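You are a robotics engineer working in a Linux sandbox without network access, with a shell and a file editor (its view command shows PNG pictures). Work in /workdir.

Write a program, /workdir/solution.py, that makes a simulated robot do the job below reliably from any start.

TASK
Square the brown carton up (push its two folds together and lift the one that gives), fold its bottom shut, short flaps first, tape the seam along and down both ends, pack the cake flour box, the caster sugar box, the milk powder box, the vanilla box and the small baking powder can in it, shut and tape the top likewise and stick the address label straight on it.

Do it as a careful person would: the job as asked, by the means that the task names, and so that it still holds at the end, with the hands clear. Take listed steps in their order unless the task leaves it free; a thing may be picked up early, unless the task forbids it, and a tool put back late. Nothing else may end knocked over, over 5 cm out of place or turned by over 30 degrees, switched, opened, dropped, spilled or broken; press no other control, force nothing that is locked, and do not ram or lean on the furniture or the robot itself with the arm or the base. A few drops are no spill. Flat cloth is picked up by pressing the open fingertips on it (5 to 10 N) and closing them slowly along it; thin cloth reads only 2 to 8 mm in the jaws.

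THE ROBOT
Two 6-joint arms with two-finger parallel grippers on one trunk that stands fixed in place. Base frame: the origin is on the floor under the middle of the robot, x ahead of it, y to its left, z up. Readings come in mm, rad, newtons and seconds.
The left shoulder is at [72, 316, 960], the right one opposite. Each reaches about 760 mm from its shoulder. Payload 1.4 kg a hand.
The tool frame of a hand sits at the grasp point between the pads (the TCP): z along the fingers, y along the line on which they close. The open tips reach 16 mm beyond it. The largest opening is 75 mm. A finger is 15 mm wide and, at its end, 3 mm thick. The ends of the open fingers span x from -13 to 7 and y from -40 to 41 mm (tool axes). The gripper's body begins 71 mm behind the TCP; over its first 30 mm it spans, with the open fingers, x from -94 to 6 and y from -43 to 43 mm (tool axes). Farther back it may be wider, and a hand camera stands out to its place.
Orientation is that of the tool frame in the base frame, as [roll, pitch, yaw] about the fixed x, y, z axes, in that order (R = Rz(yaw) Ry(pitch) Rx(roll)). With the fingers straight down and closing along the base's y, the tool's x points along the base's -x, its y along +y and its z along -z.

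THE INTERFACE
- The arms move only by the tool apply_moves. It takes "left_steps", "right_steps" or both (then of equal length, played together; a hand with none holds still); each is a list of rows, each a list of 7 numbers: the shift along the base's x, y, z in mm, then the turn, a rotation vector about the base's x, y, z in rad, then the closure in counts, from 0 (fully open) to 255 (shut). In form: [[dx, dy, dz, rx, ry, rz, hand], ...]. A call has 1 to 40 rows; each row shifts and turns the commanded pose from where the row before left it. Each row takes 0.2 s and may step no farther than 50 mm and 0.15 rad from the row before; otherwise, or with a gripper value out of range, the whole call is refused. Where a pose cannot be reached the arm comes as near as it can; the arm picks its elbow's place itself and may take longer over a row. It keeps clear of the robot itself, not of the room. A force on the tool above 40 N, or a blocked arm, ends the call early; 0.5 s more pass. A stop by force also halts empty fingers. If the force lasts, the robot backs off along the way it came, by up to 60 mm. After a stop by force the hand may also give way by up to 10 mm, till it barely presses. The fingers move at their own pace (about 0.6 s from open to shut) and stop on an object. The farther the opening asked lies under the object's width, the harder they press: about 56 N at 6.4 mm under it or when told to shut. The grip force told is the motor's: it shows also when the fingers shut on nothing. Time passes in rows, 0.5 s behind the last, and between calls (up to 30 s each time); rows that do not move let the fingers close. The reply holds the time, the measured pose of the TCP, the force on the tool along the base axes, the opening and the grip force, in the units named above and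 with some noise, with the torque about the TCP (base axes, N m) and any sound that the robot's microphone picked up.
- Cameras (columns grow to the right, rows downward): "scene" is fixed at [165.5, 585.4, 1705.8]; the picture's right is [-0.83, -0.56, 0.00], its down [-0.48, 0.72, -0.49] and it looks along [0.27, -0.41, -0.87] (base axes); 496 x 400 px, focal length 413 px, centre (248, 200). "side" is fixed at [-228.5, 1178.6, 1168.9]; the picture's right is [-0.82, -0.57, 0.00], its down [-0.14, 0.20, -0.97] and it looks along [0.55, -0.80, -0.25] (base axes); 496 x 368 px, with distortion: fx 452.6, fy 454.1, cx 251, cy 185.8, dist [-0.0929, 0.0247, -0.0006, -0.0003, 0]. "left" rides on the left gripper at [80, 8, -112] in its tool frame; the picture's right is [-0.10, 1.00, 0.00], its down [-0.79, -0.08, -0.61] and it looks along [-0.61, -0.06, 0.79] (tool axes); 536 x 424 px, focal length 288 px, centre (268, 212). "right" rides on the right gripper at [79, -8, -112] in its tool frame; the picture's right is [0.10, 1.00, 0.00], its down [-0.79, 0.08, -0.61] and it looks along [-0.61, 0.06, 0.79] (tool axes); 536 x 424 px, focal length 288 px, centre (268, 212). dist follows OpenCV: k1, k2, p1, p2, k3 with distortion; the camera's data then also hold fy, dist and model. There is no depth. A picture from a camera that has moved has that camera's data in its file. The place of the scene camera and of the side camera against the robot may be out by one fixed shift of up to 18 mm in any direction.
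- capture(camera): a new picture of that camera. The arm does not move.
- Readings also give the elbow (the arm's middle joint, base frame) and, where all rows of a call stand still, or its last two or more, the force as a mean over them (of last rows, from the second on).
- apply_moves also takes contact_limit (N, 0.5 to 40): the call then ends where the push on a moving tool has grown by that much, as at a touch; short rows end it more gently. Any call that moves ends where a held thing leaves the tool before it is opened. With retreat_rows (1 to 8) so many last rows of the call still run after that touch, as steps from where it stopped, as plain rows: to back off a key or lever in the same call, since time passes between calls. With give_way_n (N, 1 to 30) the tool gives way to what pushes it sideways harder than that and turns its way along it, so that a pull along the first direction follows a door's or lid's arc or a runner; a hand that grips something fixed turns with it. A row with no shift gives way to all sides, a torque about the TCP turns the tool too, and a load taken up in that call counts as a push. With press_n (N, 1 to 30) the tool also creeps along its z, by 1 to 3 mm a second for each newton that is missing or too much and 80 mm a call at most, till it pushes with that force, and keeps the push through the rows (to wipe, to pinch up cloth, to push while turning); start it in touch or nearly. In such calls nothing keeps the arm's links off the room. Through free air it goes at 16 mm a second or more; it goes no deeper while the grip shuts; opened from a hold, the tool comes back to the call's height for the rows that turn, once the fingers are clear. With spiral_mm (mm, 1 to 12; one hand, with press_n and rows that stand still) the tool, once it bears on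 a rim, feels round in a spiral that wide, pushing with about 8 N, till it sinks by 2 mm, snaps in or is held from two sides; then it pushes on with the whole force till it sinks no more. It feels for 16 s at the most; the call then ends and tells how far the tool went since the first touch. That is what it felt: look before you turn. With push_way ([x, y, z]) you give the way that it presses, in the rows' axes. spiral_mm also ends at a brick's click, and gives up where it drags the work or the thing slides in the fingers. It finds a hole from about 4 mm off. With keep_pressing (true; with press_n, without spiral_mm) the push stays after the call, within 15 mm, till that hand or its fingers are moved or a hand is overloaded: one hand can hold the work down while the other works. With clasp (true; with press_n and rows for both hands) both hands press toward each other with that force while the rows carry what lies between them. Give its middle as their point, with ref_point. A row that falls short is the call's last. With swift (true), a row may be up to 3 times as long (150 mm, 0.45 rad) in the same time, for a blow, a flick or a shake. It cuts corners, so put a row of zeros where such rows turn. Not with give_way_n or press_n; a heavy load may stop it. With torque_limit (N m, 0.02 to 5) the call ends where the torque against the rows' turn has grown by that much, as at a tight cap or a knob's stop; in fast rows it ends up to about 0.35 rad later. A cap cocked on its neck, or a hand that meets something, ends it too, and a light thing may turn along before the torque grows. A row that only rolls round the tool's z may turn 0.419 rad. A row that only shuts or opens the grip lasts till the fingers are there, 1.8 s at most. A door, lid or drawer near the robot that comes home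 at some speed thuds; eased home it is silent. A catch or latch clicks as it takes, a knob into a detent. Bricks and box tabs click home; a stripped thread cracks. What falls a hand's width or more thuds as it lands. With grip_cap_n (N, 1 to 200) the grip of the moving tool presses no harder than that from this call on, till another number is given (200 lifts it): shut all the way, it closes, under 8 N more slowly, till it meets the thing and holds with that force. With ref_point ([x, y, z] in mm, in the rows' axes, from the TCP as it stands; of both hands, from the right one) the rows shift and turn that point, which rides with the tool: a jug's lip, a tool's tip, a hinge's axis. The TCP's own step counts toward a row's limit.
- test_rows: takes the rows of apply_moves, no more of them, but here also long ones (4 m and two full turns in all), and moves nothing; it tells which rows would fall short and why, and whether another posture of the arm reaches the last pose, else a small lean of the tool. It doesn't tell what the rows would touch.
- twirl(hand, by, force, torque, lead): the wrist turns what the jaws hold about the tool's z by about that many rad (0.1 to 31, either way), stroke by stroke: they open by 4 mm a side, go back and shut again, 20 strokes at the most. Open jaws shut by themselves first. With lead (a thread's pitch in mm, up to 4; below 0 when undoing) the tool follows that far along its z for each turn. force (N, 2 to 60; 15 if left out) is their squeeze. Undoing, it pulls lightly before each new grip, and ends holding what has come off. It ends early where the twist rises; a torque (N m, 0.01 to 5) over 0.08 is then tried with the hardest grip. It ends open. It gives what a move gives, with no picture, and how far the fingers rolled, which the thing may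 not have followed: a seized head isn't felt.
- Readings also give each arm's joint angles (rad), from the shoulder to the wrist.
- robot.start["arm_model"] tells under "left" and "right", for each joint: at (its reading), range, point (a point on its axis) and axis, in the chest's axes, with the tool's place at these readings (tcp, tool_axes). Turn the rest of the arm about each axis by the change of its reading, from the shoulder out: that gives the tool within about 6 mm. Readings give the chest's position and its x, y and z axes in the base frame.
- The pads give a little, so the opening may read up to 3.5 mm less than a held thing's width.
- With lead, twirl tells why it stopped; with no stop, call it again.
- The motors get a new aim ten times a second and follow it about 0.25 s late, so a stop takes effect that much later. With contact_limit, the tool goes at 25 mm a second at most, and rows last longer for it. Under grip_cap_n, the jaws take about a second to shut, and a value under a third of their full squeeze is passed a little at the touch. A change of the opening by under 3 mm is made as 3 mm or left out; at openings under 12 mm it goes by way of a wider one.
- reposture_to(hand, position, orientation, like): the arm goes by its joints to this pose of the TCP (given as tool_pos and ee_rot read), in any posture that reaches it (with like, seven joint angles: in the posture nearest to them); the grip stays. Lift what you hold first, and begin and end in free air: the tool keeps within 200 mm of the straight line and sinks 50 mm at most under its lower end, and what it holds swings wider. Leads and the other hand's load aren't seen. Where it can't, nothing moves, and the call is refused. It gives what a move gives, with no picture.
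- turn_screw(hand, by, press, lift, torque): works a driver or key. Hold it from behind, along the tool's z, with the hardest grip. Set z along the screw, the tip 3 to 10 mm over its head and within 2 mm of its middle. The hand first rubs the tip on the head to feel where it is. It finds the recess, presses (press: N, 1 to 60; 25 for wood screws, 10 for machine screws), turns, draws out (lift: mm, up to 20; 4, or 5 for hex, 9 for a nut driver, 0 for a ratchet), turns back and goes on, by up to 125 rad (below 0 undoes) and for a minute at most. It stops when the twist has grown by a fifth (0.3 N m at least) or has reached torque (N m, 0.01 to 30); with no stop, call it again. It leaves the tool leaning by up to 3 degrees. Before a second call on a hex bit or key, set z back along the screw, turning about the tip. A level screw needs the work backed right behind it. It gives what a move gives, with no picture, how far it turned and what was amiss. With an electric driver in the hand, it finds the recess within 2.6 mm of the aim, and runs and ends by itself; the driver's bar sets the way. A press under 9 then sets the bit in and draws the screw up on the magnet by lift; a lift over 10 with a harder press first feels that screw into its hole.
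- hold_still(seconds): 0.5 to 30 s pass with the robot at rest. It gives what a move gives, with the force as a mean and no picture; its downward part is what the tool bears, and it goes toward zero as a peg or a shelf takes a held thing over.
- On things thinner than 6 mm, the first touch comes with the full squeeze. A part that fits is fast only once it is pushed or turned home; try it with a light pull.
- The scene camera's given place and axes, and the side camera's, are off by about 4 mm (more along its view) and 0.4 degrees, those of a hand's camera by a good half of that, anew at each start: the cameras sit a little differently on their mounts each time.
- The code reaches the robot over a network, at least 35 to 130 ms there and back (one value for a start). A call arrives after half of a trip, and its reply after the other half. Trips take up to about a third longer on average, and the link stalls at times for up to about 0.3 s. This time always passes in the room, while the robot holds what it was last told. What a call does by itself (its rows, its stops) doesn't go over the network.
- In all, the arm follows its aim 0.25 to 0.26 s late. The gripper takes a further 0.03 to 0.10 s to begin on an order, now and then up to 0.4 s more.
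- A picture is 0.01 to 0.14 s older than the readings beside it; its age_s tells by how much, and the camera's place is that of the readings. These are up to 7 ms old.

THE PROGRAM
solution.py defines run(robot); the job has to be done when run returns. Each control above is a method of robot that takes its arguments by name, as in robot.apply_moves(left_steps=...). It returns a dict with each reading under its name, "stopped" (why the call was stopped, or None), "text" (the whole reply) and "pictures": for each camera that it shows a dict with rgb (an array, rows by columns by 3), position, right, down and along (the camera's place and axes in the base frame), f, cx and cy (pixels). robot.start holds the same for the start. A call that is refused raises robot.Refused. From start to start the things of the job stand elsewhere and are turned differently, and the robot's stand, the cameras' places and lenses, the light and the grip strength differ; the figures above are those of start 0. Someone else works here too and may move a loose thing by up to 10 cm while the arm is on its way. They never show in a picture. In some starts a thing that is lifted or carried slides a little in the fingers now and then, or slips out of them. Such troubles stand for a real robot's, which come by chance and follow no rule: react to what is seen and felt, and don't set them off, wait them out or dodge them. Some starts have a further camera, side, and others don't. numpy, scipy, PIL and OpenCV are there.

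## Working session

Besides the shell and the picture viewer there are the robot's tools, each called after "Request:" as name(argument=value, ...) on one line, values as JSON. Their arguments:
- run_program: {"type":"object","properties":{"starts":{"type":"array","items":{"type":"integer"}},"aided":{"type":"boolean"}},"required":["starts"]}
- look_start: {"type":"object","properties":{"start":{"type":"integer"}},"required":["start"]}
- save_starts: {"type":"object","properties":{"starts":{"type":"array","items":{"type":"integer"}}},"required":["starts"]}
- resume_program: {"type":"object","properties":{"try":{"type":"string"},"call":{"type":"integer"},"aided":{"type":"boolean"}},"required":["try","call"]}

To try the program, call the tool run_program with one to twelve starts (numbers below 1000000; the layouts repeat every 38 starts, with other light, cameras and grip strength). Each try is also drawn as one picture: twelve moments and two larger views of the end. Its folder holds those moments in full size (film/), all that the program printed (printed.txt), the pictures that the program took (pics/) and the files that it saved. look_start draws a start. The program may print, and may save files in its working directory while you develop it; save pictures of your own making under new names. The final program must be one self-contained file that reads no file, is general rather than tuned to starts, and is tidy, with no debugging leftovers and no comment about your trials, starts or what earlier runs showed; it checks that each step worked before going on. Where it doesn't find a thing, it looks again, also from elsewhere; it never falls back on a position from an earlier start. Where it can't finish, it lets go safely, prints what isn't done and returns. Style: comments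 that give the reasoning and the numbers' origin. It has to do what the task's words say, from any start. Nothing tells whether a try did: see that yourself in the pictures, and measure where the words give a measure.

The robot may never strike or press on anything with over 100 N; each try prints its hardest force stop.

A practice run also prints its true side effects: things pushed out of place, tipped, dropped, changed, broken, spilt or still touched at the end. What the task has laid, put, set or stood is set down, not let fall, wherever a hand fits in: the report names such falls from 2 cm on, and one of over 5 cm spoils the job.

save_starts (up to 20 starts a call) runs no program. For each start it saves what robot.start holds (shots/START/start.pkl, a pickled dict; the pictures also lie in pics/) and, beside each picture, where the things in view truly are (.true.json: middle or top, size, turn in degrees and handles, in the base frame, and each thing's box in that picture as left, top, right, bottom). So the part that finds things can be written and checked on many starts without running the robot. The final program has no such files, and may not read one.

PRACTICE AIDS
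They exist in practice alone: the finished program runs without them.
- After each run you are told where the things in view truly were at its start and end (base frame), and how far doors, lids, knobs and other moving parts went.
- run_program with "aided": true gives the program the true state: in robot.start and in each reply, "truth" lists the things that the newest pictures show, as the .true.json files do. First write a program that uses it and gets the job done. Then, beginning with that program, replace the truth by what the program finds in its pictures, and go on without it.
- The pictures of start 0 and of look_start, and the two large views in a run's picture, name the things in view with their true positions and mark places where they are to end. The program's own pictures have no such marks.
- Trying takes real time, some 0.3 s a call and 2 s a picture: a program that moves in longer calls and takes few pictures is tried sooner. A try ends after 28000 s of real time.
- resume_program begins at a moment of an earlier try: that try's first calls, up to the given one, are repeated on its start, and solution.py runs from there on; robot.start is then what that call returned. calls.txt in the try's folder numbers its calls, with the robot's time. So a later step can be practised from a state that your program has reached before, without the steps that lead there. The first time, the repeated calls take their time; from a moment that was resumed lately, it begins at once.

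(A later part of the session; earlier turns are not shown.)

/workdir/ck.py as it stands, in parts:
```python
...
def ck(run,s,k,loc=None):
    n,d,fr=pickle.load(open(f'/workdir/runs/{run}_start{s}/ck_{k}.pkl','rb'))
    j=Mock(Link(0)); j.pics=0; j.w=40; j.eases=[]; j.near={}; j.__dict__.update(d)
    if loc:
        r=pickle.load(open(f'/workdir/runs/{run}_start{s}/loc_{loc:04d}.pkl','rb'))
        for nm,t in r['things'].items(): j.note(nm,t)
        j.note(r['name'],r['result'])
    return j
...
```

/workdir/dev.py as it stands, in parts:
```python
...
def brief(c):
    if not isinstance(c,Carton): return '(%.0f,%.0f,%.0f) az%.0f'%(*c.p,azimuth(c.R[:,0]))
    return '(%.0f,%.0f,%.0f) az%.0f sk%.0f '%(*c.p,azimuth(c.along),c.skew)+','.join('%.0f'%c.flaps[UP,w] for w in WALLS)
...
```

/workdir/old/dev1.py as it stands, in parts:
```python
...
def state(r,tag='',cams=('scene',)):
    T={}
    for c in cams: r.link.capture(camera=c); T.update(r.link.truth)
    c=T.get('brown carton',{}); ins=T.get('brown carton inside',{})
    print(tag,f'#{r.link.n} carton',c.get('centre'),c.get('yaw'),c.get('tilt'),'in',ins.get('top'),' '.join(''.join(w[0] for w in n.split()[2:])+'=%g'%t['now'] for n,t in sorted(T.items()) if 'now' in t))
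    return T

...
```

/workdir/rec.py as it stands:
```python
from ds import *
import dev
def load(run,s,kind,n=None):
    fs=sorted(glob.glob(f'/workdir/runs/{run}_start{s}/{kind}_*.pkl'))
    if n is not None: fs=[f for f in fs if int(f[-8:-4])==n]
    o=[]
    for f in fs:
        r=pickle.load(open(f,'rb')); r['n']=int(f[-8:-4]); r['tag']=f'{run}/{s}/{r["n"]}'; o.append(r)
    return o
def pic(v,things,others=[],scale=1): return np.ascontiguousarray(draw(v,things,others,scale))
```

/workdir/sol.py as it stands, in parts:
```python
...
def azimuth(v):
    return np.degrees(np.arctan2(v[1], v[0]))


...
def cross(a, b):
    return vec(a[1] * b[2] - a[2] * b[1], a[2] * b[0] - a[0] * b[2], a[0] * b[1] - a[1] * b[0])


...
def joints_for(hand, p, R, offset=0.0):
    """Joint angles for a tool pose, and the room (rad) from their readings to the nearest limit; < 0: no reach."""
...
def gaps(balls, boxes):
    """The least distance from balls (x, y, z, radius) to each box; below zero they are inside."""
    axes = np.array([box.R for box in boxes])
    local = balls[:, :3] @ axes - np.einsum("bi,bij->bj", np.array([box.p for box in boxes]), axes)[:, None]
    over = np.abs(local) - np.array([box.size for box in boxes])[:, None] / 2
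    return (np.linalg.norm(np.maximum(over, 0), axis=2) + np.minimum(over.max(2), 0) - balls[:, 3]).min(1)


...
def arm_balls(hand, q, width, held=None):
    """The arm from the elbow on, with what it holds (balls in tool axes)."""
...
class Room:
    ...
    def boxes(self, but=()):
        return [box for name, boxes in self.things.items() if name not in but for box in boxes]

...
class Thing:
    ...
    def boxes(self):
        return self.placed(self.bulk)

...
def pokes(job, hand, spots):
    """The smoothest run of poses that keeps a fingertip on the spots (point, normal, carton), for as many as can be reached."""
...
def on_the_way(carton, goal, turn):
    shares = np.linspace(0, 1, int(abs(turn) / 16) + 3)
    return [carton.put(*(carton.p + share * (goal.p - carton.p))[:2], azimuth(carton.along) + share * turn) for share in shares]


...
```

View /workdir/v/a.png

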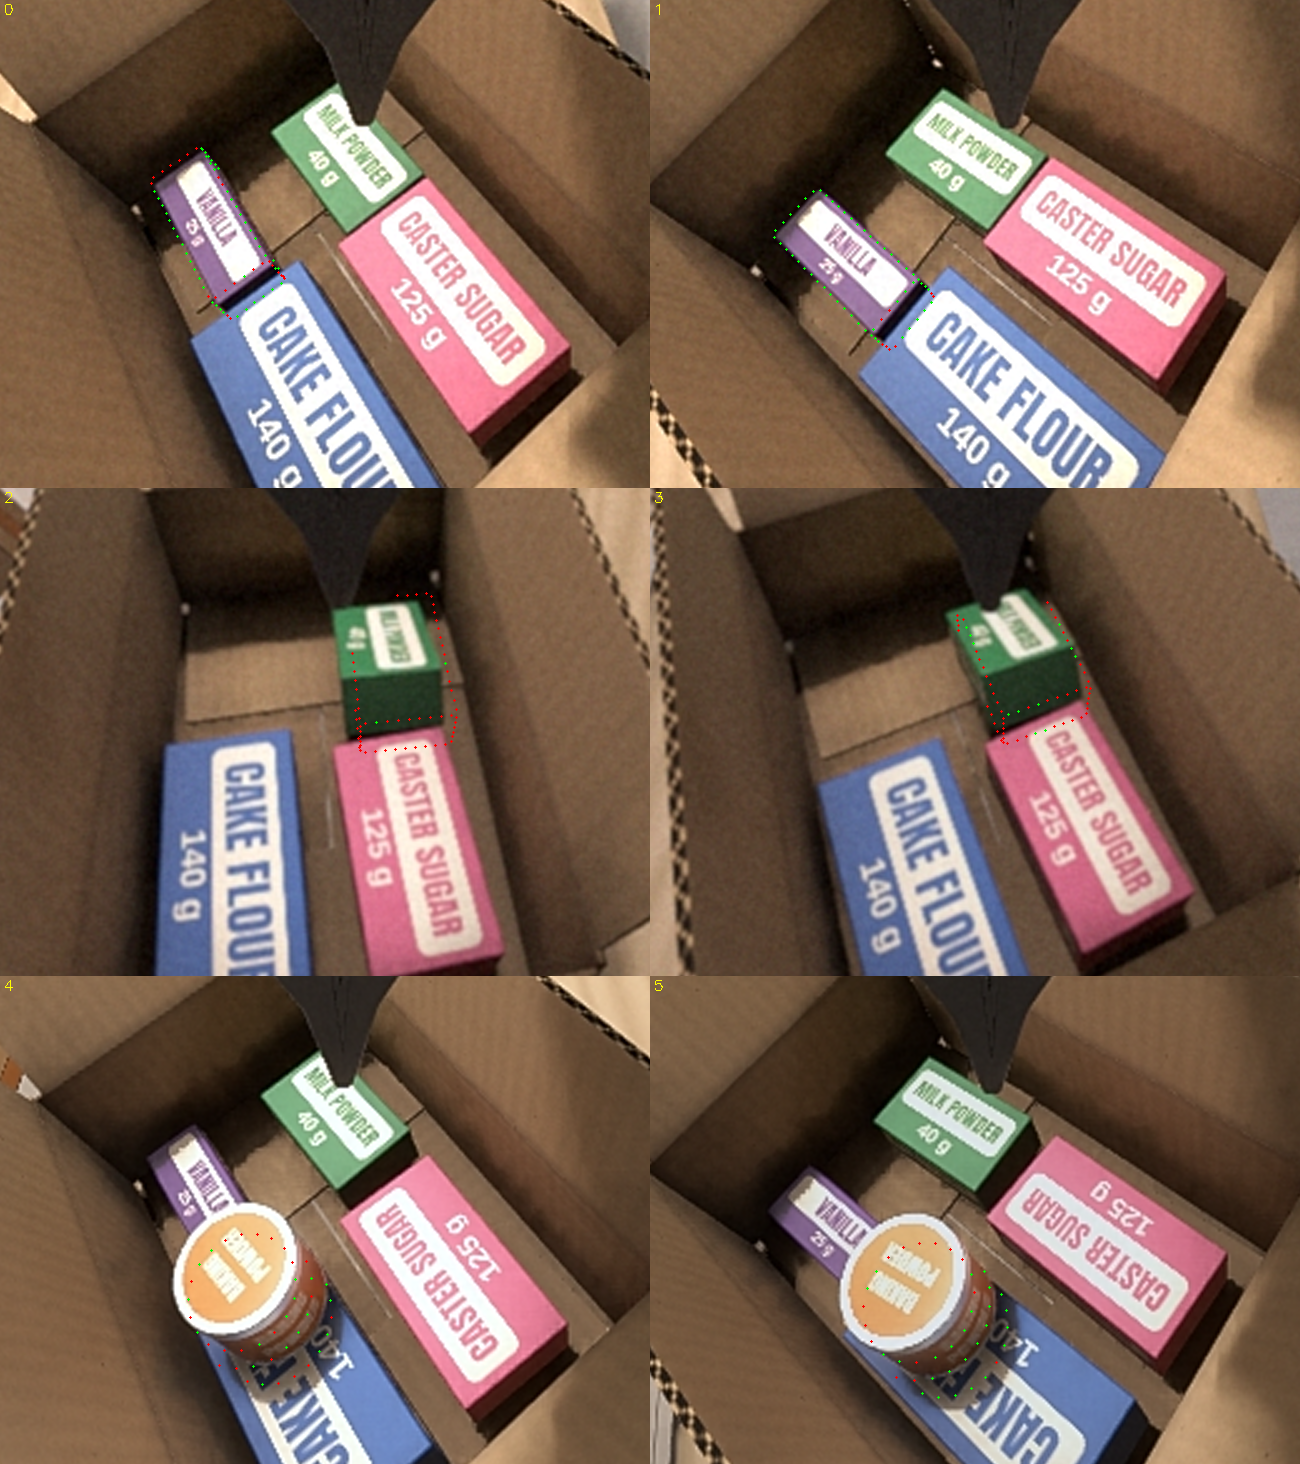

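```bash
cd /workdir && export OPENBLAS_NUM_THREADS=1 && grep -h " act:" runs/081_start121/moves.txt | cut -c1-170; grep -h " turn_over:" runs/081_start121/moves.txt | cut -c1-170; cat ck.py; cat src/m_label.py
```

```text
248 act:3  l[555 103 878] e[ 0  0 -2] r[ 1 -1 -1] F[-7 -1 -1] w0.0 r[374 -10 889] e[-1 -3 -4] r[-1  0  0] F[3 1 0] w0.0
253 act:4  l[532  91 878] e[-2  0 -1] r[0 1 0] F[ 7  1 -1] w0.0 r[395   5 894] e[-1  0  1] r[0 0 0] F[-4 -3  0] w0.0
255 act:5  l[383  80 881] e[-3 -3  3] r[-1  0  0] F[-2  6 -1] w0.0 r[529   7 892] e[3 1 0] r[ 0 -1  0] F[-1 -6 -1] w0.0
256 act:6  l[362  96 878] e[-3 -1  1] r[0 1 0] F[ 2  0 -2] w0.0 r[548  -8 896] e[1 0 4] r[ 0 -1  0] F[-7 -1  0] w0.0
257 act:7  l[ 307   79 1088] e[ 0 -5  2] r[-1  0  0] F[ 1  0 -2] w0.0 r[ 358  -82 1088] e[-1 -1  2] r[0 0 0] F[4 1 4] w0.0
261 act:3  l[526 172 882] e[ 1  0 -1] r[0 0 1] F[1 1 1] w0.0 r[404 -84 878] e[ 0 -1 -2] r[0 0 0] F[ 0 -1  2] w0.0
265 act:4  l[511 151 882] e[ 0  0 -1] r[0 1 0] F[5 2 0] w0.0 r[418 -63 882] e[1 0 3] r[0 0 0] F[-3 -1  2] w0.0
266 act:5  l[397 135 884] e[-2 -1  1] r[-1  1  0] F[ 0  7 -1] w0.0 r[527 -57 886] e[ 1 -1  2] r[ 0 -1  0] F[ 0 -7  1] w0.0
267 act:6  l[388 158 885] e[ 2 -1  2] r[0 0 0] F[ 3 -1 -2] w0.0 r[538 -80 885] e[ 0 -1  0] r[ 0 -1  0] F[-5  0  1] w0.0
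268 act:7  l[ 309   79 1088] e[ 2 -5  2] r[-1  0  0] F[-2  3 -3] w0.0 r[ 361  -80 1089] e[2 1 3] r[ 1  0 -1] F[ 1 -1 -2] w0.0
327 act:3  l[427 180 866] e[ 1  1 -1] r[1 0 0] F[0 1 2] w0.0 r[589 -46 866] e[-2 -1 -2] r[-1 -1  1] F[1 0 2] w0.0
332 act:4  l[439 160 867] e[ 0  0 -1] r[0 0 0] F[-4  1  0] w0.0 r[581 -27 865] e[ 3 -2 -3] r[ 0  1 -1] F[ 6  0 -2] w0.0
333 act:5  l[404 160 864] e[-3 -1 -3] r[0 0 0] F[-1  6 -2] w0.0 r[519 -40 868] e[3 1 0] r[ 1  1 -1] F[ 8 -5 -2] w0.0
334 act:6  l[395 183 867] e[ 1 -1  0] r[0 0 0] F[ 3  0 -2] w0.0 r[532 -65 867] e[ 2 -1 -1] r[ 0  0 -1] F[-5  0  1] w0.0
335 act:7  l[ 307   96 1088] e[ 1 -3  1] r[-1  0  0] F[ 0  1 -2] w0.0 r[ 364  -61 1088] e[2 3 1] r[ 1  0 -1] F[ 0  0 -2] w0.0
439 act:3  l[450 224 791] e[-2  1 -4] r[1 0 0] F[-1  1  2] w0.0 r[563 -30 789] e[-4 -1 -1] r[0 0 1] F[-8 -1  1] w0.0
444 act:4  l[464 202 797] e[1 0 2] r[-1  1  1] F[-4  1  2] w0.0 r[558  -9 787] e[ 2 -2 -3] r[ 0  1 -1] F[ 6  1 -1] w0.0
445 act:5  l[399 197 798] e[ 4 -4  3] r[-1 -1 -1] F[ 0  5 -2] w0.0 r[509  -1 790] e[ 2 -4 -5] r[0 1 0] F[ 9 -6 -2] w0.0
446 act:6  l[385 221 796] e[ 3 -2  0] r[-1  0  0] F[ 1  0 -2] w0.0 r[523 -21 796] e[ 3 -3  1] r[0 0 0] F[-8 -2  1] w0.0
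447 act:7  l[ 293  125 1015] e[ 2 -4  1] r[-1  0  0] F[ 0  0 -3] w0.0 r[ 358  -32 1015] e[-1 -3  1] r[0 0 0] F[4 2 2] w0.0
451 act:3  l[444 244 792] e[-1  0 -3] r[1 2 1] F[0 0 2] w0.0 r[552 -12 792] e[-1 -1  0] r[0 0 1] F[-9  0  1] w0.0
456 act:4  l[455 223 796] e[0 0 1] r[0 0 0] F[-2  3  2] w0.0 r[543   9 790] e[-1 -2 -3] r[ 0  1 -1] F[ 8  1 -2] w0.0
457 act:5  l[377 189 794] e[-1 -2 -1] r[0 0 0] F[-2  8 -3] w0.0 r[505  -1 791] e[ 1 -1 -2] r[ 0  0 -1] F[ 9 -6 -2] w0.0
458 act:6  l[364 210 795] e[-1 -4  0] r[0 0 0] F[ 1  0 -3] w0.0 r[518 -24 793] e[ 1 -2  1] r[ 0  0 -1] F[-7 -1  1] w0.0
459 act:7  l[ 292  123 1015] e[ 1 -5  0] r[-1  0  0] F[ 0  0 -3] w0.0 r[ 358  -30 1016] e[-1  0  1] r[0 1 0] F[4 3 2] w0.0
548 act:3  l[433 249 789] e[ 3 -1 -1] r[0 0 0] F[-3  0  2] w0.0 r[554  -4 795] e[0 0 2] r[0 0 0] F[-8 -2  2] w0.0
562 act:3  l[438 249 794] e[ 0 -3 -2] r[0 1 0] F[-2  1  2] w0.0 r[556  -4 800] e[1 0 7] r[ 0 -1  1] F[-3  0  2] w0.0
565 act:4  l[449 232 797] e[1 2 2] r[0 0 0] F[-2  1  3] w0.0 r[544  16 786] e[-1 -1 -7] r[0 1 0] F[ 8  2 -2] w0.0
566 act:5  l[430 172 794] e[-2 -1 -2] r[0 0 0] F[-2  9  2] w0.0 r[511 -45 790] e[-2 -1 -6] r[0 1 1] F[ 8 -5 -2] w0.0
567 act:6  l[424 196 796] e[ 1 -1  0] r[0 0 0] F[ 1 -1 -4] w0.0 r[523 -72 794] e[ 1 -3 -1] r[0 1 0] F[-8  1  2] w0.0
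568 act:7  l[ 320   89 1015] e[ 3 -7  0] r[-1 -1  0] F[ 0  1 -2] w0.0 r[ 373  -62 1018] e[0 0 2] r[0 0 0] F[3 3 2] w0.0
572 act:3  l[467 209 789] e[-1 -3 -7] r[1 1 0] F[1 0 2] w0.0 r[566 -57 788] e[ 1 -4 -3] r[-1  0  0] F[0 0 0] w0.0
577 act:4  l[481 192 799] e[4 3 4] r[ 0 -1  1] F[-3  1  2] w0.0 r[557 -30 792] e[1 1 1] r[1 0 0] F[ 6  1 -2] w0.0
578 act:5  l[434 135 795] e[2 3 0] r[0 0 1] F[-1  9 -2] w0.0 r[515 -81 801] e[2 3 6] r[ 1 -1  1] F[-3 -5  1] w0.0
579 act:6  l[425 156 798] e[ 2 -1  3] r[ 0 -1  0] F[ 2  0 -3] w0.0 r[ 525 -109  801] e[ 3 -1  6] r[1 0 0] F[-7  1  2] w0.0
580 act:7  l[ 322   60 1017] e[ 3 -6  2] r[-1 -1  0] F[-3  3 -3] w0.0 r[ 367  -98 1015] e[ 1 -1  0] r[0 0 1] F[-4 -3 -3] w0.0
589 act:3  l[482 177 786] e[-2 -2 -7] r[1 1 0] F[ 0 -1  2] w0.0 r[577 -92 791] e[ 1 -3 -2] r[-1  1  0] F[1 0 2] w0.0
594 act:4  l[496 159 795] e[4 3 2] r[ 0 -1  1] F[-3  2  2] w0.0 r[569 -67 792] e[ 0  0 -1] r[0 0 0] F[ 4  0 -2] w0.0
595 act:5  l[463 146 792] e[ 1  2 -1] r[0 0 0] F[-1  8 -3] w0.0 r[541 -76 795] e[1 2 2] r[ 0 -1  1] F[ 6 -5 -2] w0.0
596 act:6  l[456 168 795] e[ 3 -1  2] r[ 0 -1  0] F[ 2 -1 -3] w0.0 r[ 550 -102  796] e[1 0 3] r[ 0 -1  0] F[-4  0  2] w0.0
597 act:7  l[ 352   61 1017] e[ 5 -9  4] r[-2 -1  0] F[-1  0 -3] w0.0 r[ 394  -83 1013] e[1 0 1] r[0 0 0] F[-4 -2 -3] w0.0
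601 act:3  l[484 176 771] e[-1 -2 -7] r[1 1 1] F[0 0 2] w0.0 r[579 -90 772] e[ 0 -4 -1] r[-1  0  0] F[1 1 1] w0.0
606 act:4  l[496 157 783] e[3 1 4] r[ 0 -1  0] F[-2  1  2] w0.0 r[570 -65 772] e[-1 -1 -2] r[ 1  0 -1] F[ 4  0 -3] w0.0
607 act:5  l[470 146 782] e[6 2 3] r[ 0 -1  1] F[ 1  7 -4] w0.0 r[543 -75 774] e[2 1 0] r[ 0 -1  0] F[ 6 -5 -3] w0.0
608 act:6  l[457 166 781] e[ 2 -2  3] r[ 0 -1  0] F[ 3 -1 -3] w0.0 r[ 552 -100  776] e[2 1 2] r[0 0 0] F[-5  1  2] w0.0
609 act:7  l[ 350   64 1014] e[ 4 -7  1] r[-1 -1  0] F[-4  3 -2] w0.0 r[ 394  -82 1015] e[1 1 2] r[0 0 0] F[-4 -3 -3] w0.0
649 act:3  l[462 168 785] e[-1 -3 -2] r[0 1 0] F[-3  2  1] w0.0 r[552 -95 789] e[-1 -2 -2] r[-1  1  0] F[0 0 2] w0.0
654 act:4  l[472 149 787] e[ 2  1 -1] r[0 0 1] F[-3  1  3] w0.0 r[547 -69 793] e[2 0 1] r[1 0 0] F[ 4  0 -2] w0.0
655 act:5  l[421 165 792] e[5 0 1] r[ 0 -2  0] F[ 1  5 -3] w0.0 r[513 -46 797] e[ 3 -3  1] r[ 0 -1  0] F[ 7 -7  0] w0.0
656 act:6  l[405 187 790] e[ 0 -2 -2] r[0 0 0] F[ 2 -1 -3] w0.0 r[522 -68 798] e[ 2 -1  2] r[0 0 0] F[-4  0  2] w0.0
657 act:7  l[ 309   89 1010] e[ 4 -9 -1] r[-1 -1  0] F[ 0  0 -3] w0.0 r[ 367  -61 1014] e[4 3 3] r[1 0 0] F[ 0  0 -2] w0.0
700 act:3  l[459 206 787] e[-4  0 -6] r[1 1 0] F[0 1 2] w0.0 r[527 -69 788] e[ 7 -1 -4] r[-2  0 -1] F[0 0 1] w0.0
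705 act:4  l[472 182 795] e[5 0 2] r[ 0 -1  0] F[-3  1  3] w0.0 r[512 -45 792] e[-4 -1  0] r[1 1 0] F[ 6 -1 -2] w0.0
706 act:5  l[423 155 795] e[12  6  3] r[ 1 -2  2] F[ 1  9 -2] w0.0 r[503 -63 793] e[-7 -2  1] r[1 1 1] F[ 8 -6 -2] w0.0
707 act:6  l[404 170 795] e[ 4 -2  2] r[ 0 -1  0] F[ 2 -1 -2] w0.0 r[521 -86 798] e[-1 -1  6] r[1 0 0] F[-8  0  2] w0.0
708 act:7  l[ 310   80 1010] e[ 4 -4 -1] r[-1 -1  0] F[-3  2 -2] w0.0 r[ 360  -80 1013] e[1 1 1] r[1 0 0] F[3 2 3] w0.0
794 act:3  l[561  87 806] e[ 4 -3 -2] r[ 1 -1  0] F[-7 -1  1] w0.0 r[366   4 807] e[ 1 -2  2] r[ 0  0 -1] F[-2 -2  3] w0.0
799 act:4  l[534  81 811] e[-1  0  2] r[-1  0  0] F[ 6  2 -2] w0.0 r[387  14 804] e[ 0 -1 -1] r[0 0 1] F[-2 -3  0] w0.0
801 act:5  l[382  82 808] e[-2  1  4] r[ 0 -1  0] F[-2  6 -1] w0.0 r[528  -2 802] e[ 0 -3 -3] r[0 1 0] F[-1 -7  1] w0.0
802 act:6  l[362  96 807] e[-1  0  4] r[ 0 -1  0] F[ 2  0 -2] w0.0 r[552 -16 805] e[ 3 -2 -1] r[ 0 -1  0] F[-8 -1 -1] w0.0
803 act:7  l[ 310   76 1013] e[ 4 -8  2] r[-1  0  0] F[ 0  0 -1] w0.0 r[ 358  -80 1013] e[-1  1  2] r[ 1  1 -1] F[3 2 2] w0.0
807 act:3  l[553 167 801] e[ 4  1 -6] r[2 1 1] F[ 0 -1  1] w0.0 r[387 -71 805] e[-1 -3 -1] r[-1  0  1] F[ 1  2 -2] w0.0
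812 act:4  l[534 147 808] e[0 0 1] r[-1  0  0] F[ 4  1 -3] w0.0 r[406 -49 807] e[2 0 1] r[ 1  0 -1] F[-3 -3  1] w0.0
813 act:5  l[404 140 809] e[-3 -1  2] r[-1  1  0] F[-1  8 -2] w0.0 r[515 -63 808] e[3 1 2] r[ 1 -1  0] F[-2 -8  1] w0.0
814 act:6  l[395 162 810] e[ 0 -2  2] r[-1  0  0] F[ 2 -1 -2] w0.0 r[526 -88 807] e[3 0 1] r[ 0  0 -1] F[-5 -1  0] w0.0
815 act:7  l[ 311   79 1013] e[ 4 -4  1] r[0 0 0] F[ 0  0 -2] w0.0 r[ 363  -80 1020] e[4 1 8] r[ 1 -1  0] F[3 0 1] w0.0
819 act:7  l[ 331  204 1068] e[ 6 -2  0] r[0 0 2] F[ 0  0 -2] w0.0 r[ 254  -24 1069] e[1 0 1] r[0 0 1] F[ 2  0 -2] w0.0
877 act:3  l[380 156 785] e[ 0 -1 -5] r[1 1 0] F[0 1 2] w0.0 r[497 -98 794] e[-2 -3 -4] r[-1  1  0] F[0 0 2] w0.0
890 act:3  l[381 154 787] e[ 2 -3 -2] r[1 0 0] F[0 1 3] w0.0 r[500 -98 797] e[ 0 -3 -2] r[-1  1  0] F[-4  0  1] w0.0
893 act:4  l[391 137 791] e[1 2 1] r[0 0 0] F[-2  3  3] w0.0 r[490 -73 801] e[1 0 2] r[0 0 0] F[ 4  0 -2] w0.0
894 act:5  l[448 152 792] e[-6 -3  2] r[-1  0 -1] F[-3  5  2] w0.0 r[427 -76 801] e[ 6 -4  3] r[ 0 -1 -1] F[ 3 -7 -1] w0.0
895 act:6  l[462 182 793] e[4 1 3] r[ 0 -1  0] F[-2 -1  2] w0.0 r[416 -97 800] e[0 0 2] r[ 0 -1  0] F[ 3  1 -3] w0.0
896 act:7  l[ 286   79 1014] e[ 3 -8  1] r[-1  0  0] F[ 0  1 -3] w0.0 r[ 342  -81 1017] e[4 3 4] r[ 1 -1  0] F[-1  0 -2] w0.0
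339 turn_over:16  l[356 171 815] e[-3  3 -4] r[1 1 1] F[0 0 2] w0.0 r[510 -74 814] e[-1 -4 -2] r[-1  0  0] F[1 0 1] w0.0
344 turn_over:17  l[377 144 822] e[3 0 2] r[ 0 -1  0] F[-3  2  1] w0.0 r[497 -47 814] e[ 2 -2 -2] r[0 0 0] F[ 6 -1 -2] w0.0
345 turn_over:18  l[377 143 822] e[ 4 -2  3] r[-1 -1  0] F[-1  4 -1] w0.0 r[498 -47 815] e[ 1  0 -1] r[ 0 -1  0] F[ 0 -5 -2] w0.0
346 turn_over:19  l[391 152 854] e[ 5 -2  4] r[ 0 -2  0] F[-4  4 -2] w0.0 r[511 -39 847] e[2 0 0] r[1 0 0] F[ 2 -5 -2] w0.0
347 turn_over:21  l[391 152 892] e[ 4 -1  5] r[-1 -2  0] F[-3  3 -3] w0.0 r[510 -39 883] e[1 0 0] r[1 0 0] F[ 2 -5 -3] w0.0
348 turn_over:23  l[331 127 890] e[ 2 -2  3] r[-1 -1  0] F[0 5 0] w0.0 r[466 -56 882] e[ 3  0 -1] r[ 1 -1  0] F[ 9 -3 -1] w0.0
349 turn_over:24  l[380 157 840] e[ 6 -4  8] r[-1 -2 -1] F[-7  4  2] w0.0 r[518 -22 841] e[10  3 13] r[ 2 -2  0] F[-3 -6  2] w0.0
350 turn_over:25  l[360 181 835] e[ 2 -3  3] r[ 0 -1  0] F[ 3 -1 -2] w0.0 r[527 -48 831] e[3 0 3] r[ 1 -1  0] F[-8  0  0] w0.0
# load a run's checkpoint (or a locate record) into the offline mock
import sys; sys.argv=sys.argv[:1]
from mock import *
import glob
def ck(run,s,k,loc=None):
    n,d,fr=pickle.load(open(f'/workdir/runs/{run}_start{s}/ck_{k}.pkl','rb'))
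    j=Mock(Link(0)); j.pics=0; j.w=40; j.eases=[]; j.near={}; j.__dict__.update(d)
    if loc:
        r=pickle.load(open(f'/workdir/runs/{run}_start{s}/loc_{loc:04d}.pkl','rb'))
        for nm,t in r['things'].items(): j.note(nm,t)
        j.note(r['name'],r['result'])
    return j
def why(j,stages,touches=(),width=8.):
    for k,st in enumerate(stages):
        o={}; B={}
        for h in SIDE:
            if h in st:
                q,room=joints_for(h,*st[h][:2],j.arm[h].offset); o[h[0]+' room']=100*room; B[h]=arm_balls(h,q,width)
                if room<.1: o[h[0]+' q'+str(np.round(q,2))]=-99
                for n,b in j.room.things.items():
                    if n not in (CARTON,*touches): o[h[0]+'|'+n]=gaps(B[h],b).min()
                if CARTON in st: o[h[0]+'|c']=gaps(B[h][B[h][:,3]>0],st[CARTON].boxes()).min()+8
        if len(B)==2: o['l|r']=apartness(B[LEFT],B[RIGHT])-20
        print(' ',k,*['%s=%.0f'%x for x in o.items() if x[1]<14])
def whyw(j,w,c):
    e,ch=j.best_choice(w,c); print(round(e),ch); why(j,w.stages(c,*ch),w.touches,w.width)
def mk(n):
    j=Mock(Link(n)); j.pics=0; j.w=40; j.eases=[]; j.near={}; th=layout(n); j.table_edge=th.pop('edge').p[0]
    for k,t in th.items(): j.note({'gun':TAPE_GUN,'label':ADDRESS,'feeder':LABEL_FEEDER}.get(k,k),t)
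    j.gun_home=j.things[TAPE_GUN]
    for h in SIDE: j.arm[h].aim=survey_pose(h,*SURVEY[-1])
    return j
# ----------------------------------------------------------------------------------------------
# The label. As the leaflet shows it: lengthwise on one long flap, centred, from the edge to the seam.
# ----------------------------------------------------------------------------------------------
LABEL_BITE = 20.0    # the label overhangs the feeder's peel bar by some 28 mm
LABEL_BALLS = np.array(list(product((-13, 37, 87), (-30, 30), (-8,), (16.0,))))


def label_axes(skew):
    """The tool's axes in those of the pinched end; the hand is skewed to stay clear of the robot."""
    return rot(Z, skew) @ frame(X, y=Z)


def label_jaws(pitch):
    """The opening at which the upper fingertip passes 6 mm over the label while the lower one is 4 mm under it."""
    return (LABEL_BITE * sind(pitch) + 10) / cosd(pitch)


def label_pinch(label, skew, pitch, width, bend=0.0, back=0.0, height=0.0):
    """The lower finger's face under the free end, which is bent up about the first third; or so far back from there and over it."""
    end = label.p + label.R @ (LABEL_LENGTH / 3 * vec(-0.5 - cosd(bend), 0, sind(bend)) + vec(-back, 0, height))
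    R = label.R @ rot(Y, pitch)
    return with_point(end + R @ vec(LABEL_BITE, 0, width / 2), R @ label_axes(skew))


def before_label(label, pitch, skew, height):
    return label_pinch(label, skew, pitch, label_jaws(pitch), 0, LABEL_BITE * cosd(pitch) + 7, height)


class HangingLabel(Thing):
    """The label in the jaws, with p at the fingertips: from its pinched third on, the other two droop."""

    spread = (5, 5, 2, 2, 2, 4, 8, 8)

    def __init__(self, p, R):
        self.p, self.R, self.droops = p, R, vec(15, 3)

    def changed(self, by):
        by = np.pad(by, (0, 8 - len(by)))
        return super().changed(by).but(droops=self.droops + by[6:])

    def boxes(self):
        thirds, start = [], -LABEL_BITE * X
        for droop in np.cumsum([0, *self.droops]):
            R = rot(Y, droop)
            thirds.append(Box(start + LABEL_LENGTH / 6 * R[:, 0], R, (LABEL_LENGTH / 3, LABEL_WIDTH, 0.4)))
            start = start + LABEL_LENGTH / 3 * R[:, 0]
        return self.placed(thirds)

    solids = boxes

    def edges(self):
        """Its outline: the creases between the thirds do not show."""
        ends, faces = box_edges(self.boxes())
        kept = [12 * third + edge for third in range(3) for edge in range(4)] + [4, 6, 29, 31]
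        return ends[kept], faces[kept]


def label_place(carton):
    """On the long flap to the right, its free end toward the robot."""
    along = carton.along * np.sign(carton.along[0])
    return LABEL.at(carton.top + 36 * cross(along, Z), np.column_stack([along, cross(Z, along), Z]))


def laying(carton, hold, back, height):
    """The hand with the label's far end dipped by 25 degrees, the pinched end so far back from its place and over it."""
    place = label_place(carton)
    return holding(place.at(place.p + place.R @ vec(LABEL_BITE - LABEL_LENGTH / 2 - back, 0, height), place.R @ rot(Y, 25)), hold)


def label_press(carton, tilt, along, height):
    place = label_place(carton)
    return touching(place.p + place.R @ vec(along, 0, height), Z, pointing(tilt, azimuth(place.p - vec(60, -300, 0))))


# The far end touches first; then the hand comes down on an arc about it, opens a little and draws back.
LAYING_ARC = (-18, 85), (-16, 52), (-7, 35), (-2, 20), (0, 6)
DRAWING_BACK = (12, 9), (40, 10), (60, 50)
PINCHING = Work(lambda label, *choice: [{RIGHT: before_label(label, *choice, height)} for height in (-4, 40, 90)],
                (35, 45, 53, 60, 65), (15, 24, 5), touches=(ADDRESS, LABEL_FEEDER), width=40, enough=2 * ENOUGH)
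PRESSING = Work(lambda carton, tilt: [{RIGHT: label_press(carton, tilt, along, height)} for along, height in ((-45, 0), (45, 0), (0, 40))],
                (20, 32, 44), touches=(ADDRESS,))


def take_label(job, pitch, skew):
    """The hand cannot lie level here. So the lower finger first lifts the free end, which the jaws then bend down."""
    label, arm, width = job.things[ADDRESS], job.arm[RIGHT], label_jaws(pitch)

    def pose(opening, bend, height=0.0):
        return *label_pinch(label, skew, pitch, opening, bend, 0, height), 0 * Z, jaws(opening)

    arm.grip, arm.touch = jaws(width), TIP
    job.approach({RIGHT: before_label(label, pitch, skew, 40)}, ADDRESS)
    view = job.look(RIGHT)
    view.doubt = ON_HAND
    label = fitted(label, (4, 4, 4, 0, 0, 2), [view], [], CLOSE_REACHES)[0]
    job.lead(RIGHT, before_label(label, pitch, skew, -4), speed=60, wait=1)
    job.settle(RIGHT, tries=2)
    job.lead(RIGHT, pose(width, 0, -4), speed=30, wait=1)
    job.lead(RIGHT, *(pose(share * width, (1 - share) * pitch) for share in np.linspace(0.9, 0, 10)), speed=15, wait=3)
    require(arm.width < 2, "the fingers caught the feeder")
    del job.room.things[ADDRESS]
    arm.held = carried(LABEL_BALLS, TIP, label_axes(skew).T)
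    job.lead(RIGHT, pose(0, pitch, 40), pose(0, pitch, 85), speed=40, wait=1)


def measure_label(job, hold):
    """The other hand's camera tells whether the label came along, and how it has shifted and turned between the pads."""
    arm, views = job.arm[RIGHT], []
    guess, arm.held = HangingLabel(arm.point(hold[0]), arm.pose()[1] @ hold[1]), LABEL_BALLS[:0]
    for swing in (0, -40, 30):
        views += job.pictures(guess.p + 45 * guess.R[:, 0] - 10 * Z, [LEFT], swing, 330)
        label, sure = found(guess, views, [], grid(16, 16, 4), range(-12, 13, 4))
        if sure >= SURE:
            p, R = hold_of(label, guess.pose)
            return hold[0] + hold[1] @ (p * [1, 1, 0]), hold[1] @ rot(Z, azimuth(R[:, 0]))
    raise Trouble("the label is not in the fingers")


def lay_label(job):
    arm, (pitch, skew) = job.arm[RIGHT], job.choose(PINCHING, job.things[ADDRESS])
    hold = TIP, label_axes(skew).T
    works = [Work(lambda carton: [{RIGHT: laying(carton, hold, *place)} for place in LAYING_ARC[::4] + DRAWING_BACK[1:]]), PRESSING]
    arrange(job, works, headings=range(35, 81, 5))
    take_label(job, pitch, skew)
    try:
        job.travel({RIGHT: laying(job.carton, hold, *LAYING_ARC[0])})
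        job.settle(RIGHT, tries=2)
        hold = measure_label(job, hold)
        job.lead(RIGHT, *(laying(job.carton, hold, *place) for place in LAYING_ARC), speed=30, wait=1)
    finally:
        arm.held = None
    job.grip({RIGHT: jaws(10)}, wait=4)
    job.lead(RIGHT, *(laying(job.carton, hold, *place) for place in DRAWING_BACK), speed=30)


def press_label(job):
    carton, arm, (tilt,) = job.carton, job.arm[RIGHT], job.choose(PRESSING)
    arm.grip, arm.touch = SHUT, TIP
    job.approach({RIGHT: label_press(carton, tilt, 0, 40)})
    for along in (38, 0, -38):
        job.lead(RIGHT, *((*label_press(carton, tilt, along, height), -force * Z) for height, force in ((15, 0), (-2, 0), (-2, 7))), speed=40, wait=3)
        job.lead(RIGHT, (*label_press(carton, tilt, along, 0), 0 * Z), label_press(carton, tilt, along, 15), speed=60)
    job.lead(RIGHT, label_press(carton, tilt, -38, 40))
    label = job.locate(ADDRESS, label_place(carton))
    return abs(azimuth(label.R.T @ label_place(carton).R[:, 0]))


def stick_label(job):
    on_feeder = job.things[ADDRESS]
    job.attempt("lay the label on", lambda: lay_label(job), lambda: job.locate(ADDRESS, on_feeder, hands=[RIGHT]))
    require(job.attempt("press the label down", lambda: press_label(job)) < 6, "the label is askew")
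```

```bash
cd /workdir && export OPENBLAS_NUM_THREADS=1 && python3 - <<'E'
from rec import *
for s in (81,101,106,111,121):
    last=None
    for r in load('081',s,'loc'):
        if r['name']!=CARTON: continue
        if r['where'].startswith(('act','find_rolled')) and last is not None:
            g,c=r['guesses'][0],r['result']; F=np.column_stack([g.along,g.away])
            d=lambda a,b:np.r_[(a.p-b.p)@F,(azimuth(a.along)-azimuth(b.along)+180)%360-180].round()
            print(s,r['n'],r['where'],'goods',5-sum(n in r['things'] for n in GOODS),'goal',dev.brief(g)[:22],'plan',d(g,last),'miss',d(c,g))
        last=r['result']
E
```

```text
(no output)
```

```bash
cd /workdir && export OPENBLAS_NUM_THREADS=1 && python3 - <<'E'
from rec import *
for s in (81,101,106,111,121):
    last=None
    W={int(l.split()[0][1:]):l.split()[1] for l in open(f'runs/081_start{s}/log.txt') if l[0]=='#'}
    for r in load('081',s,'loc'):
        if r['name']!=CARTON: continue
        w=W.get(r['n'],'')
        if w.startswith(('act','find_rolled')) and last is not None:
            g,c=r['guesses'][0],r['result']; F=np.column_stack([g.along,g.away])
            d=lambda a,b:np.r_[(a.p-b.p)@F,(azimuth(a.along)-azimuth(b.along)+180)%360-180].round()
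            print(s,r['n'],w,'goods',5-sum(n in r['things'] for n in GOODS),'goal',dev.brief(g)[:22],'plan',d(g,last),'miss',d(c,g))
        last=r['result']
E
```

```text
81 263 act:7 goods 0 goal (454,100,862) az-125 s plan [ -7.  -1. 116.] miss [-25.   3.   3.]
81 275 act:7 goods 0 goal (454,100,863) az-65 sk plan [15. 20. 57.] miss [ -2. -48.   9.]
101 278 act:7 goods 0 goal (430,40,864) az-125 sk plan [ 10.  20. 117.] miss [-31.   1.   5.]
101 290 act:7 goods 0 goal (430,40,864) az-60 sk8 plan [13. 27. 60.] miss [  2. -36.   4.]
101 428 find_rolled:2 goods 0 goal (430,60,794) az125 sk9 plan [ 20. -25.   1.] miss [-5. -6.  2.]
106 249 act:7 goods 0 goal (479,2,863) az139 sk88 plan [-2. -6. 27.] miss [-2. 11.  7.]
106 260 act:7 goods 0 goal (478,0,864) az-125 sk8 plan [13.  3. 89.] miss [-77.  -1.   2.]
106 272 act:7 goods 0 goal (478,0,863) az-70 sk87 plan [43. 63. 53.] miss [ -2. -14.   8.]
106 346 find_rolled:2 goods 0 goal (430,20,794) az120 sk9 plan [ 40. -46.   2.] miss [ -5. -12.  -4.]
106 474 act:7 goods 2 goal (442,20,795) az130 sk9 plan [11. 26. 18.] miss [-3. -4. -7.]
106 582 act:7 goods 3 goal (418,-23,793) az115 sk plan [-25. -38.  -8.] miss [-0. 12. -7.]
106 594 act:7 goods 3 goal (370,-100,794) az100 s plan [-70. -72.  -8.] miss [ 2. 17. -8.]
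106 624 act:7 goods 3 goal (406,60,793) az95 sk93 plan [153.  33.   3.] miss [ -4. -31.  -3.]
106 636 act:7 goods 3 goal (406,60,794) az95 sk93 plan [ 4. 31.  3.] miss [  2. -16.  -0.]
111 247 act:7 goods 0 goal (406,40,864) az-125 sk plan [ 21.  10. 120.] miss [-27.   4.   5.]
111 259 act:7 goods 0 goal (406,40,864) az-65 sk8 plan [17. 22. 55.] miss [ 13. -83.   2.]
111 329 find_rolled:2 goods 0 goal (406,40,794) az120 sk9 plan [ 18. -81.   2.] miss [-6. -2. -4.]
121 260 act:7 goods 0 goal (454,40,864) az-125 sk plan [ 10.   6. 115.] miss [-6. -1.  5.]
121 271 act:7 goods 0 goal (454,40,864) az-60 sk8 plan [ 2.  6. 60.] miss [  3. -62.   3.]
121 338 act:7 goods 0 goal (454,60,865) az120 sk8 plan [ 17. -54.  -4.] miss [0. 6. 2.]
121 354 find_rolled:2 goods 0 goal (430,60,794) az125 sk9 plan [ 14. -25.   3.] miss [-10.  70.  -5.]
121 450 act:7 goods 2 goal (442,100,793) az120 sk plan [ 33. -53.   3.] miss [-11.  51.  -6.]
121 462 act:7 goods 2 goal (442,100,793) az120 sk plan [ 11. -51.   6.] miss [-5. 53. -2.]
121 571 act:7 goods 5 goal (466,60,793) az110 sk9 plan [-50. -44.  -5.] miss [ 1. 50.  1.]
121 583 act:7 goods 5 goal (466,20,793) az110 sk9 plan [-39. -64.  -1.] miss [ 4. 63. -0.]
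121 600 act:7 goods 5 goal (495,32,790) az110 sk9 plan [ -1. -31.   0.] miss [ 3. 33.  1.]
121 612 act:7 goods 5 goal (496,33,791) az110 sk9 plan [ -2. -32.  -0.] miss [ 1. 11. -3.]
121 660 act:7 goods 5 goal (454,60,789) az115 sk9 plan [ 39. -42.   9.] miss [-10.  27. -13.]
121 711 act:7 goods 5 goal (454,40,789) az115 sk9 plan [-10. -39.  14.] miss [-0.  3. -3.]
121 806 act:7 goods 5 goal (454,40,789) az-125 sk plan [  6.   1. 124.] miss [-14.  -2.  -5.]
121 822 act:7 goods 5 goal (454,40,790) az-65 sk9 plan [ 5. 13. 65.] miss [ 1. 24.  0.]
121 899 act:7 goods 5 goal (430,40,791) az80 sk90 plan [ 10.  -4. -35.] miss [-6. -8.  8.]
```

```bash
cd /workdir && export OPENBLAS_NUM_THREADS=1 && cat trk.py; python3 - <<'E'
from ck import *
def show(j,states,spot):
    spots={RIGHT:[(*spot(s),s) for s in states]}
    spots[LEFT]=[(s.p+(p-s.p)*[-1,-1,1],-n,s) for p,n,s in spots[RIGHT]]
    for h in SIDE:
        w=pokes(j,h,spots[h])
        for pose,(p,n,s) in zip(w,spots[h]):
            F=np.column_stack([n,cross(Z,n),Z]); b=arm_balls(h,joints_for(h,*pose)[0],0); far=np.linalg.norm(b[:,:3]-p,axis=1)
            print(h,'az%.0f'%azimuth(s.along),'z',(pose[1][:,2]@F*100).round(),'x',(pose[1][:,0]@F*100).round(),'gap',[round(gaps(b[(far>a)&(far<c)],s.boxes()).min()) for a,c in((8,26),(26,60),(60,999))])
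j=ck('081',121,5,260); c=j.carton; goal=c.put(454,40,120)
for wall in WALLS:
    start=azimuth(c.wall(wall)[1])
    if start>-168 and -35-start>50:
        print(wall,start)
        def spot(state):
            m,n,_,_=state.wall(wall); return m+CARD*n+10*cross(Z,n)+20*Z,n
        show(j,on_the_way(c,goal,60),spot)
print('slide 450'); j=ck('081',121,7,435); c=j.carton; g=c.put(442,100,120)
show(j,on_the_way(c,g,3),lambda s:(s.p-(LONG/2+CARD)*s.along+5*Z,-s.along))
print('slide 711'); j=ck('081',121,8,699); c=j.carton; g=c.put(454,40,115)
show(j,on_the_way(c,g,14),lambda s:(s.p-(LONG/2+CARD)*s.along+5*Z,-s.along))
E
```

```text
# track the carton's true pose from the scene camera's truth
from dev import *
import dev
def track(job,guess,tag=''):
    job.link.capture(camera='scene'); T=job.link.last
    obs=[((UP if n.split()[3]=='bottom' else DOWN,WN[n.split()[2]]),to_arm(t['pivot']),FR[1]@vec(*t['axis']),t['now']) for n,t in T.items() if n.endswith('flap')]
    if len(obs)<2: print(tag,'few'); return guess
    best=None
    for g in variants(guess.but(skew=90.)):
        c=g.but(flaps={**g.flaps,**{o[0]:o[3] for o in obs}})
        def res(x):
            d=c.changed(x); o=[]
            for (e,wl),p,a,_ in obs:
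                cr,way,n=d.flap(wl,0,e); o+=[cr+1.75*n-p,60*(cross(n,way)-a)]
            return np.r_[np.ravel(o),x[3:]*.005]
        s=least_squares(res,np.zeros(6))
        if best is None or s.cost<best[0]: best=s.cost,c.changed(s.x)
    t=best[1]   # UP = the bottom (taped) end
    al=t.R[:,0]*np.sign(t.R[1,0]); aw=cross(unit(al*[1,1,0]),Z); up=t.R[:,2]
    th=np.degrees(np.arctan2(up@aw,up[2]))%360; n=cross(al,up)
    tips=[np.int32(np.round((job.arm[h].point(TIP)-t.p)@np.column_stack([al,n,up]))) for h in SIDE]
    low=min(b.corners()[:,2].min() for b in t.boxes())-TABLE
    print(tag,job.link.n,'th%.0f'%((th+60)%360-60),'pitch%.0f'%np.degrees(al[2]),'p',np.int32(t.p),'low%.0f'%low,'tips',*tips,'h%.0f'%(job.arm[LEFT].point(TIP)[2]-TABLE),'fl',[int(t.flaps[DOWN,w]) for w in WALLS])
    return t
left -121.94296399075651
left az-120 z [-40. -76. -50.] x [-88.  47.   0.] gap [3, 10, 26]
left az-108 z [-55. -66. -50.] x [-77.  64.   0.] gap [4, 14, 35]
left az-96 z [-68. -53. -50.] x [-61.  79.   0.] gap [6, 17, 41]
left az-84 z [-77. -38. -50.] x [-44.  90.   0.] gap [4, 17, 45]
left az-72 z [-83. -21. -50.] x [-24.  97.   0.] gap [2, 13, 36]
left az-60 z [-86.  -3. -50.] x [ -3. 100.   0.] gap [0, 8, 24]
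right az-120 z [-87.  -3. -50.] x [-22. -87.  43.] gap [2, 13, 37]
right az-108 z [-86.  15. -50.] x [-39. -81.  43.] gap [4, 18, 48]
right az-96 z [-81.  33. -50.] x [-55. -71.  43.] gap [6, 22, 49]
right az-84 z [-72.  48. -50.] x [-69. -58.  43.] gap [7, 23, 46]
right az-72 z [-61.  62. -50.] x [-79. -42.  43.] gap [6, 19, 37]
right az-60 z [-46.  73. -50.] x [-86. -25.  43.] gap [5, 13, 26]
slide 450
left az117 z [-86.  -5. -50.] x [ -6. 100.   0.] gap [0, 8, 22]
left az118 z [-87.  -3. -50.] x [ -3. 100.   0.] gap [0, 7, 21]
left az120 z [-87.  -0. -50.] x [ -0. 100.   0.] gap [-1, 6, 20]
right az117 z [-63.  32. -71.] x [-63.  32.  71.] gap [5, 15, 22]
right az118 z [-62.  33. -71.] x [-78. -15.  61.] gap [6, 18, 17]
right az120 z [-75.  43. -50.] x [-50. -87.  -0.] gap [5, 19, 22]
slide 711
left az101 z [-46. -54. -71.] x [-76.  65.   0.] gap [3, 10, 24]
left az108 z [-52. -47. -71.] x [-67.  74.   0.] gap [4, 12, 27]
left az115 z [-58. -41. -71.] x [-58.  82.   0.] gap [4, 13, 29]
right az101 z [-85.  16. -50.] x [-19. -98.  -0.] gap [2, 12, 34]
right az108 z [-82.  26. -50.] x [-31. -95.  -0.] gap [3, 15, 40]
right az115 z [-79.  36. -50.] x [-42. -91.  -0.] gap [4, 18, 41]
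```

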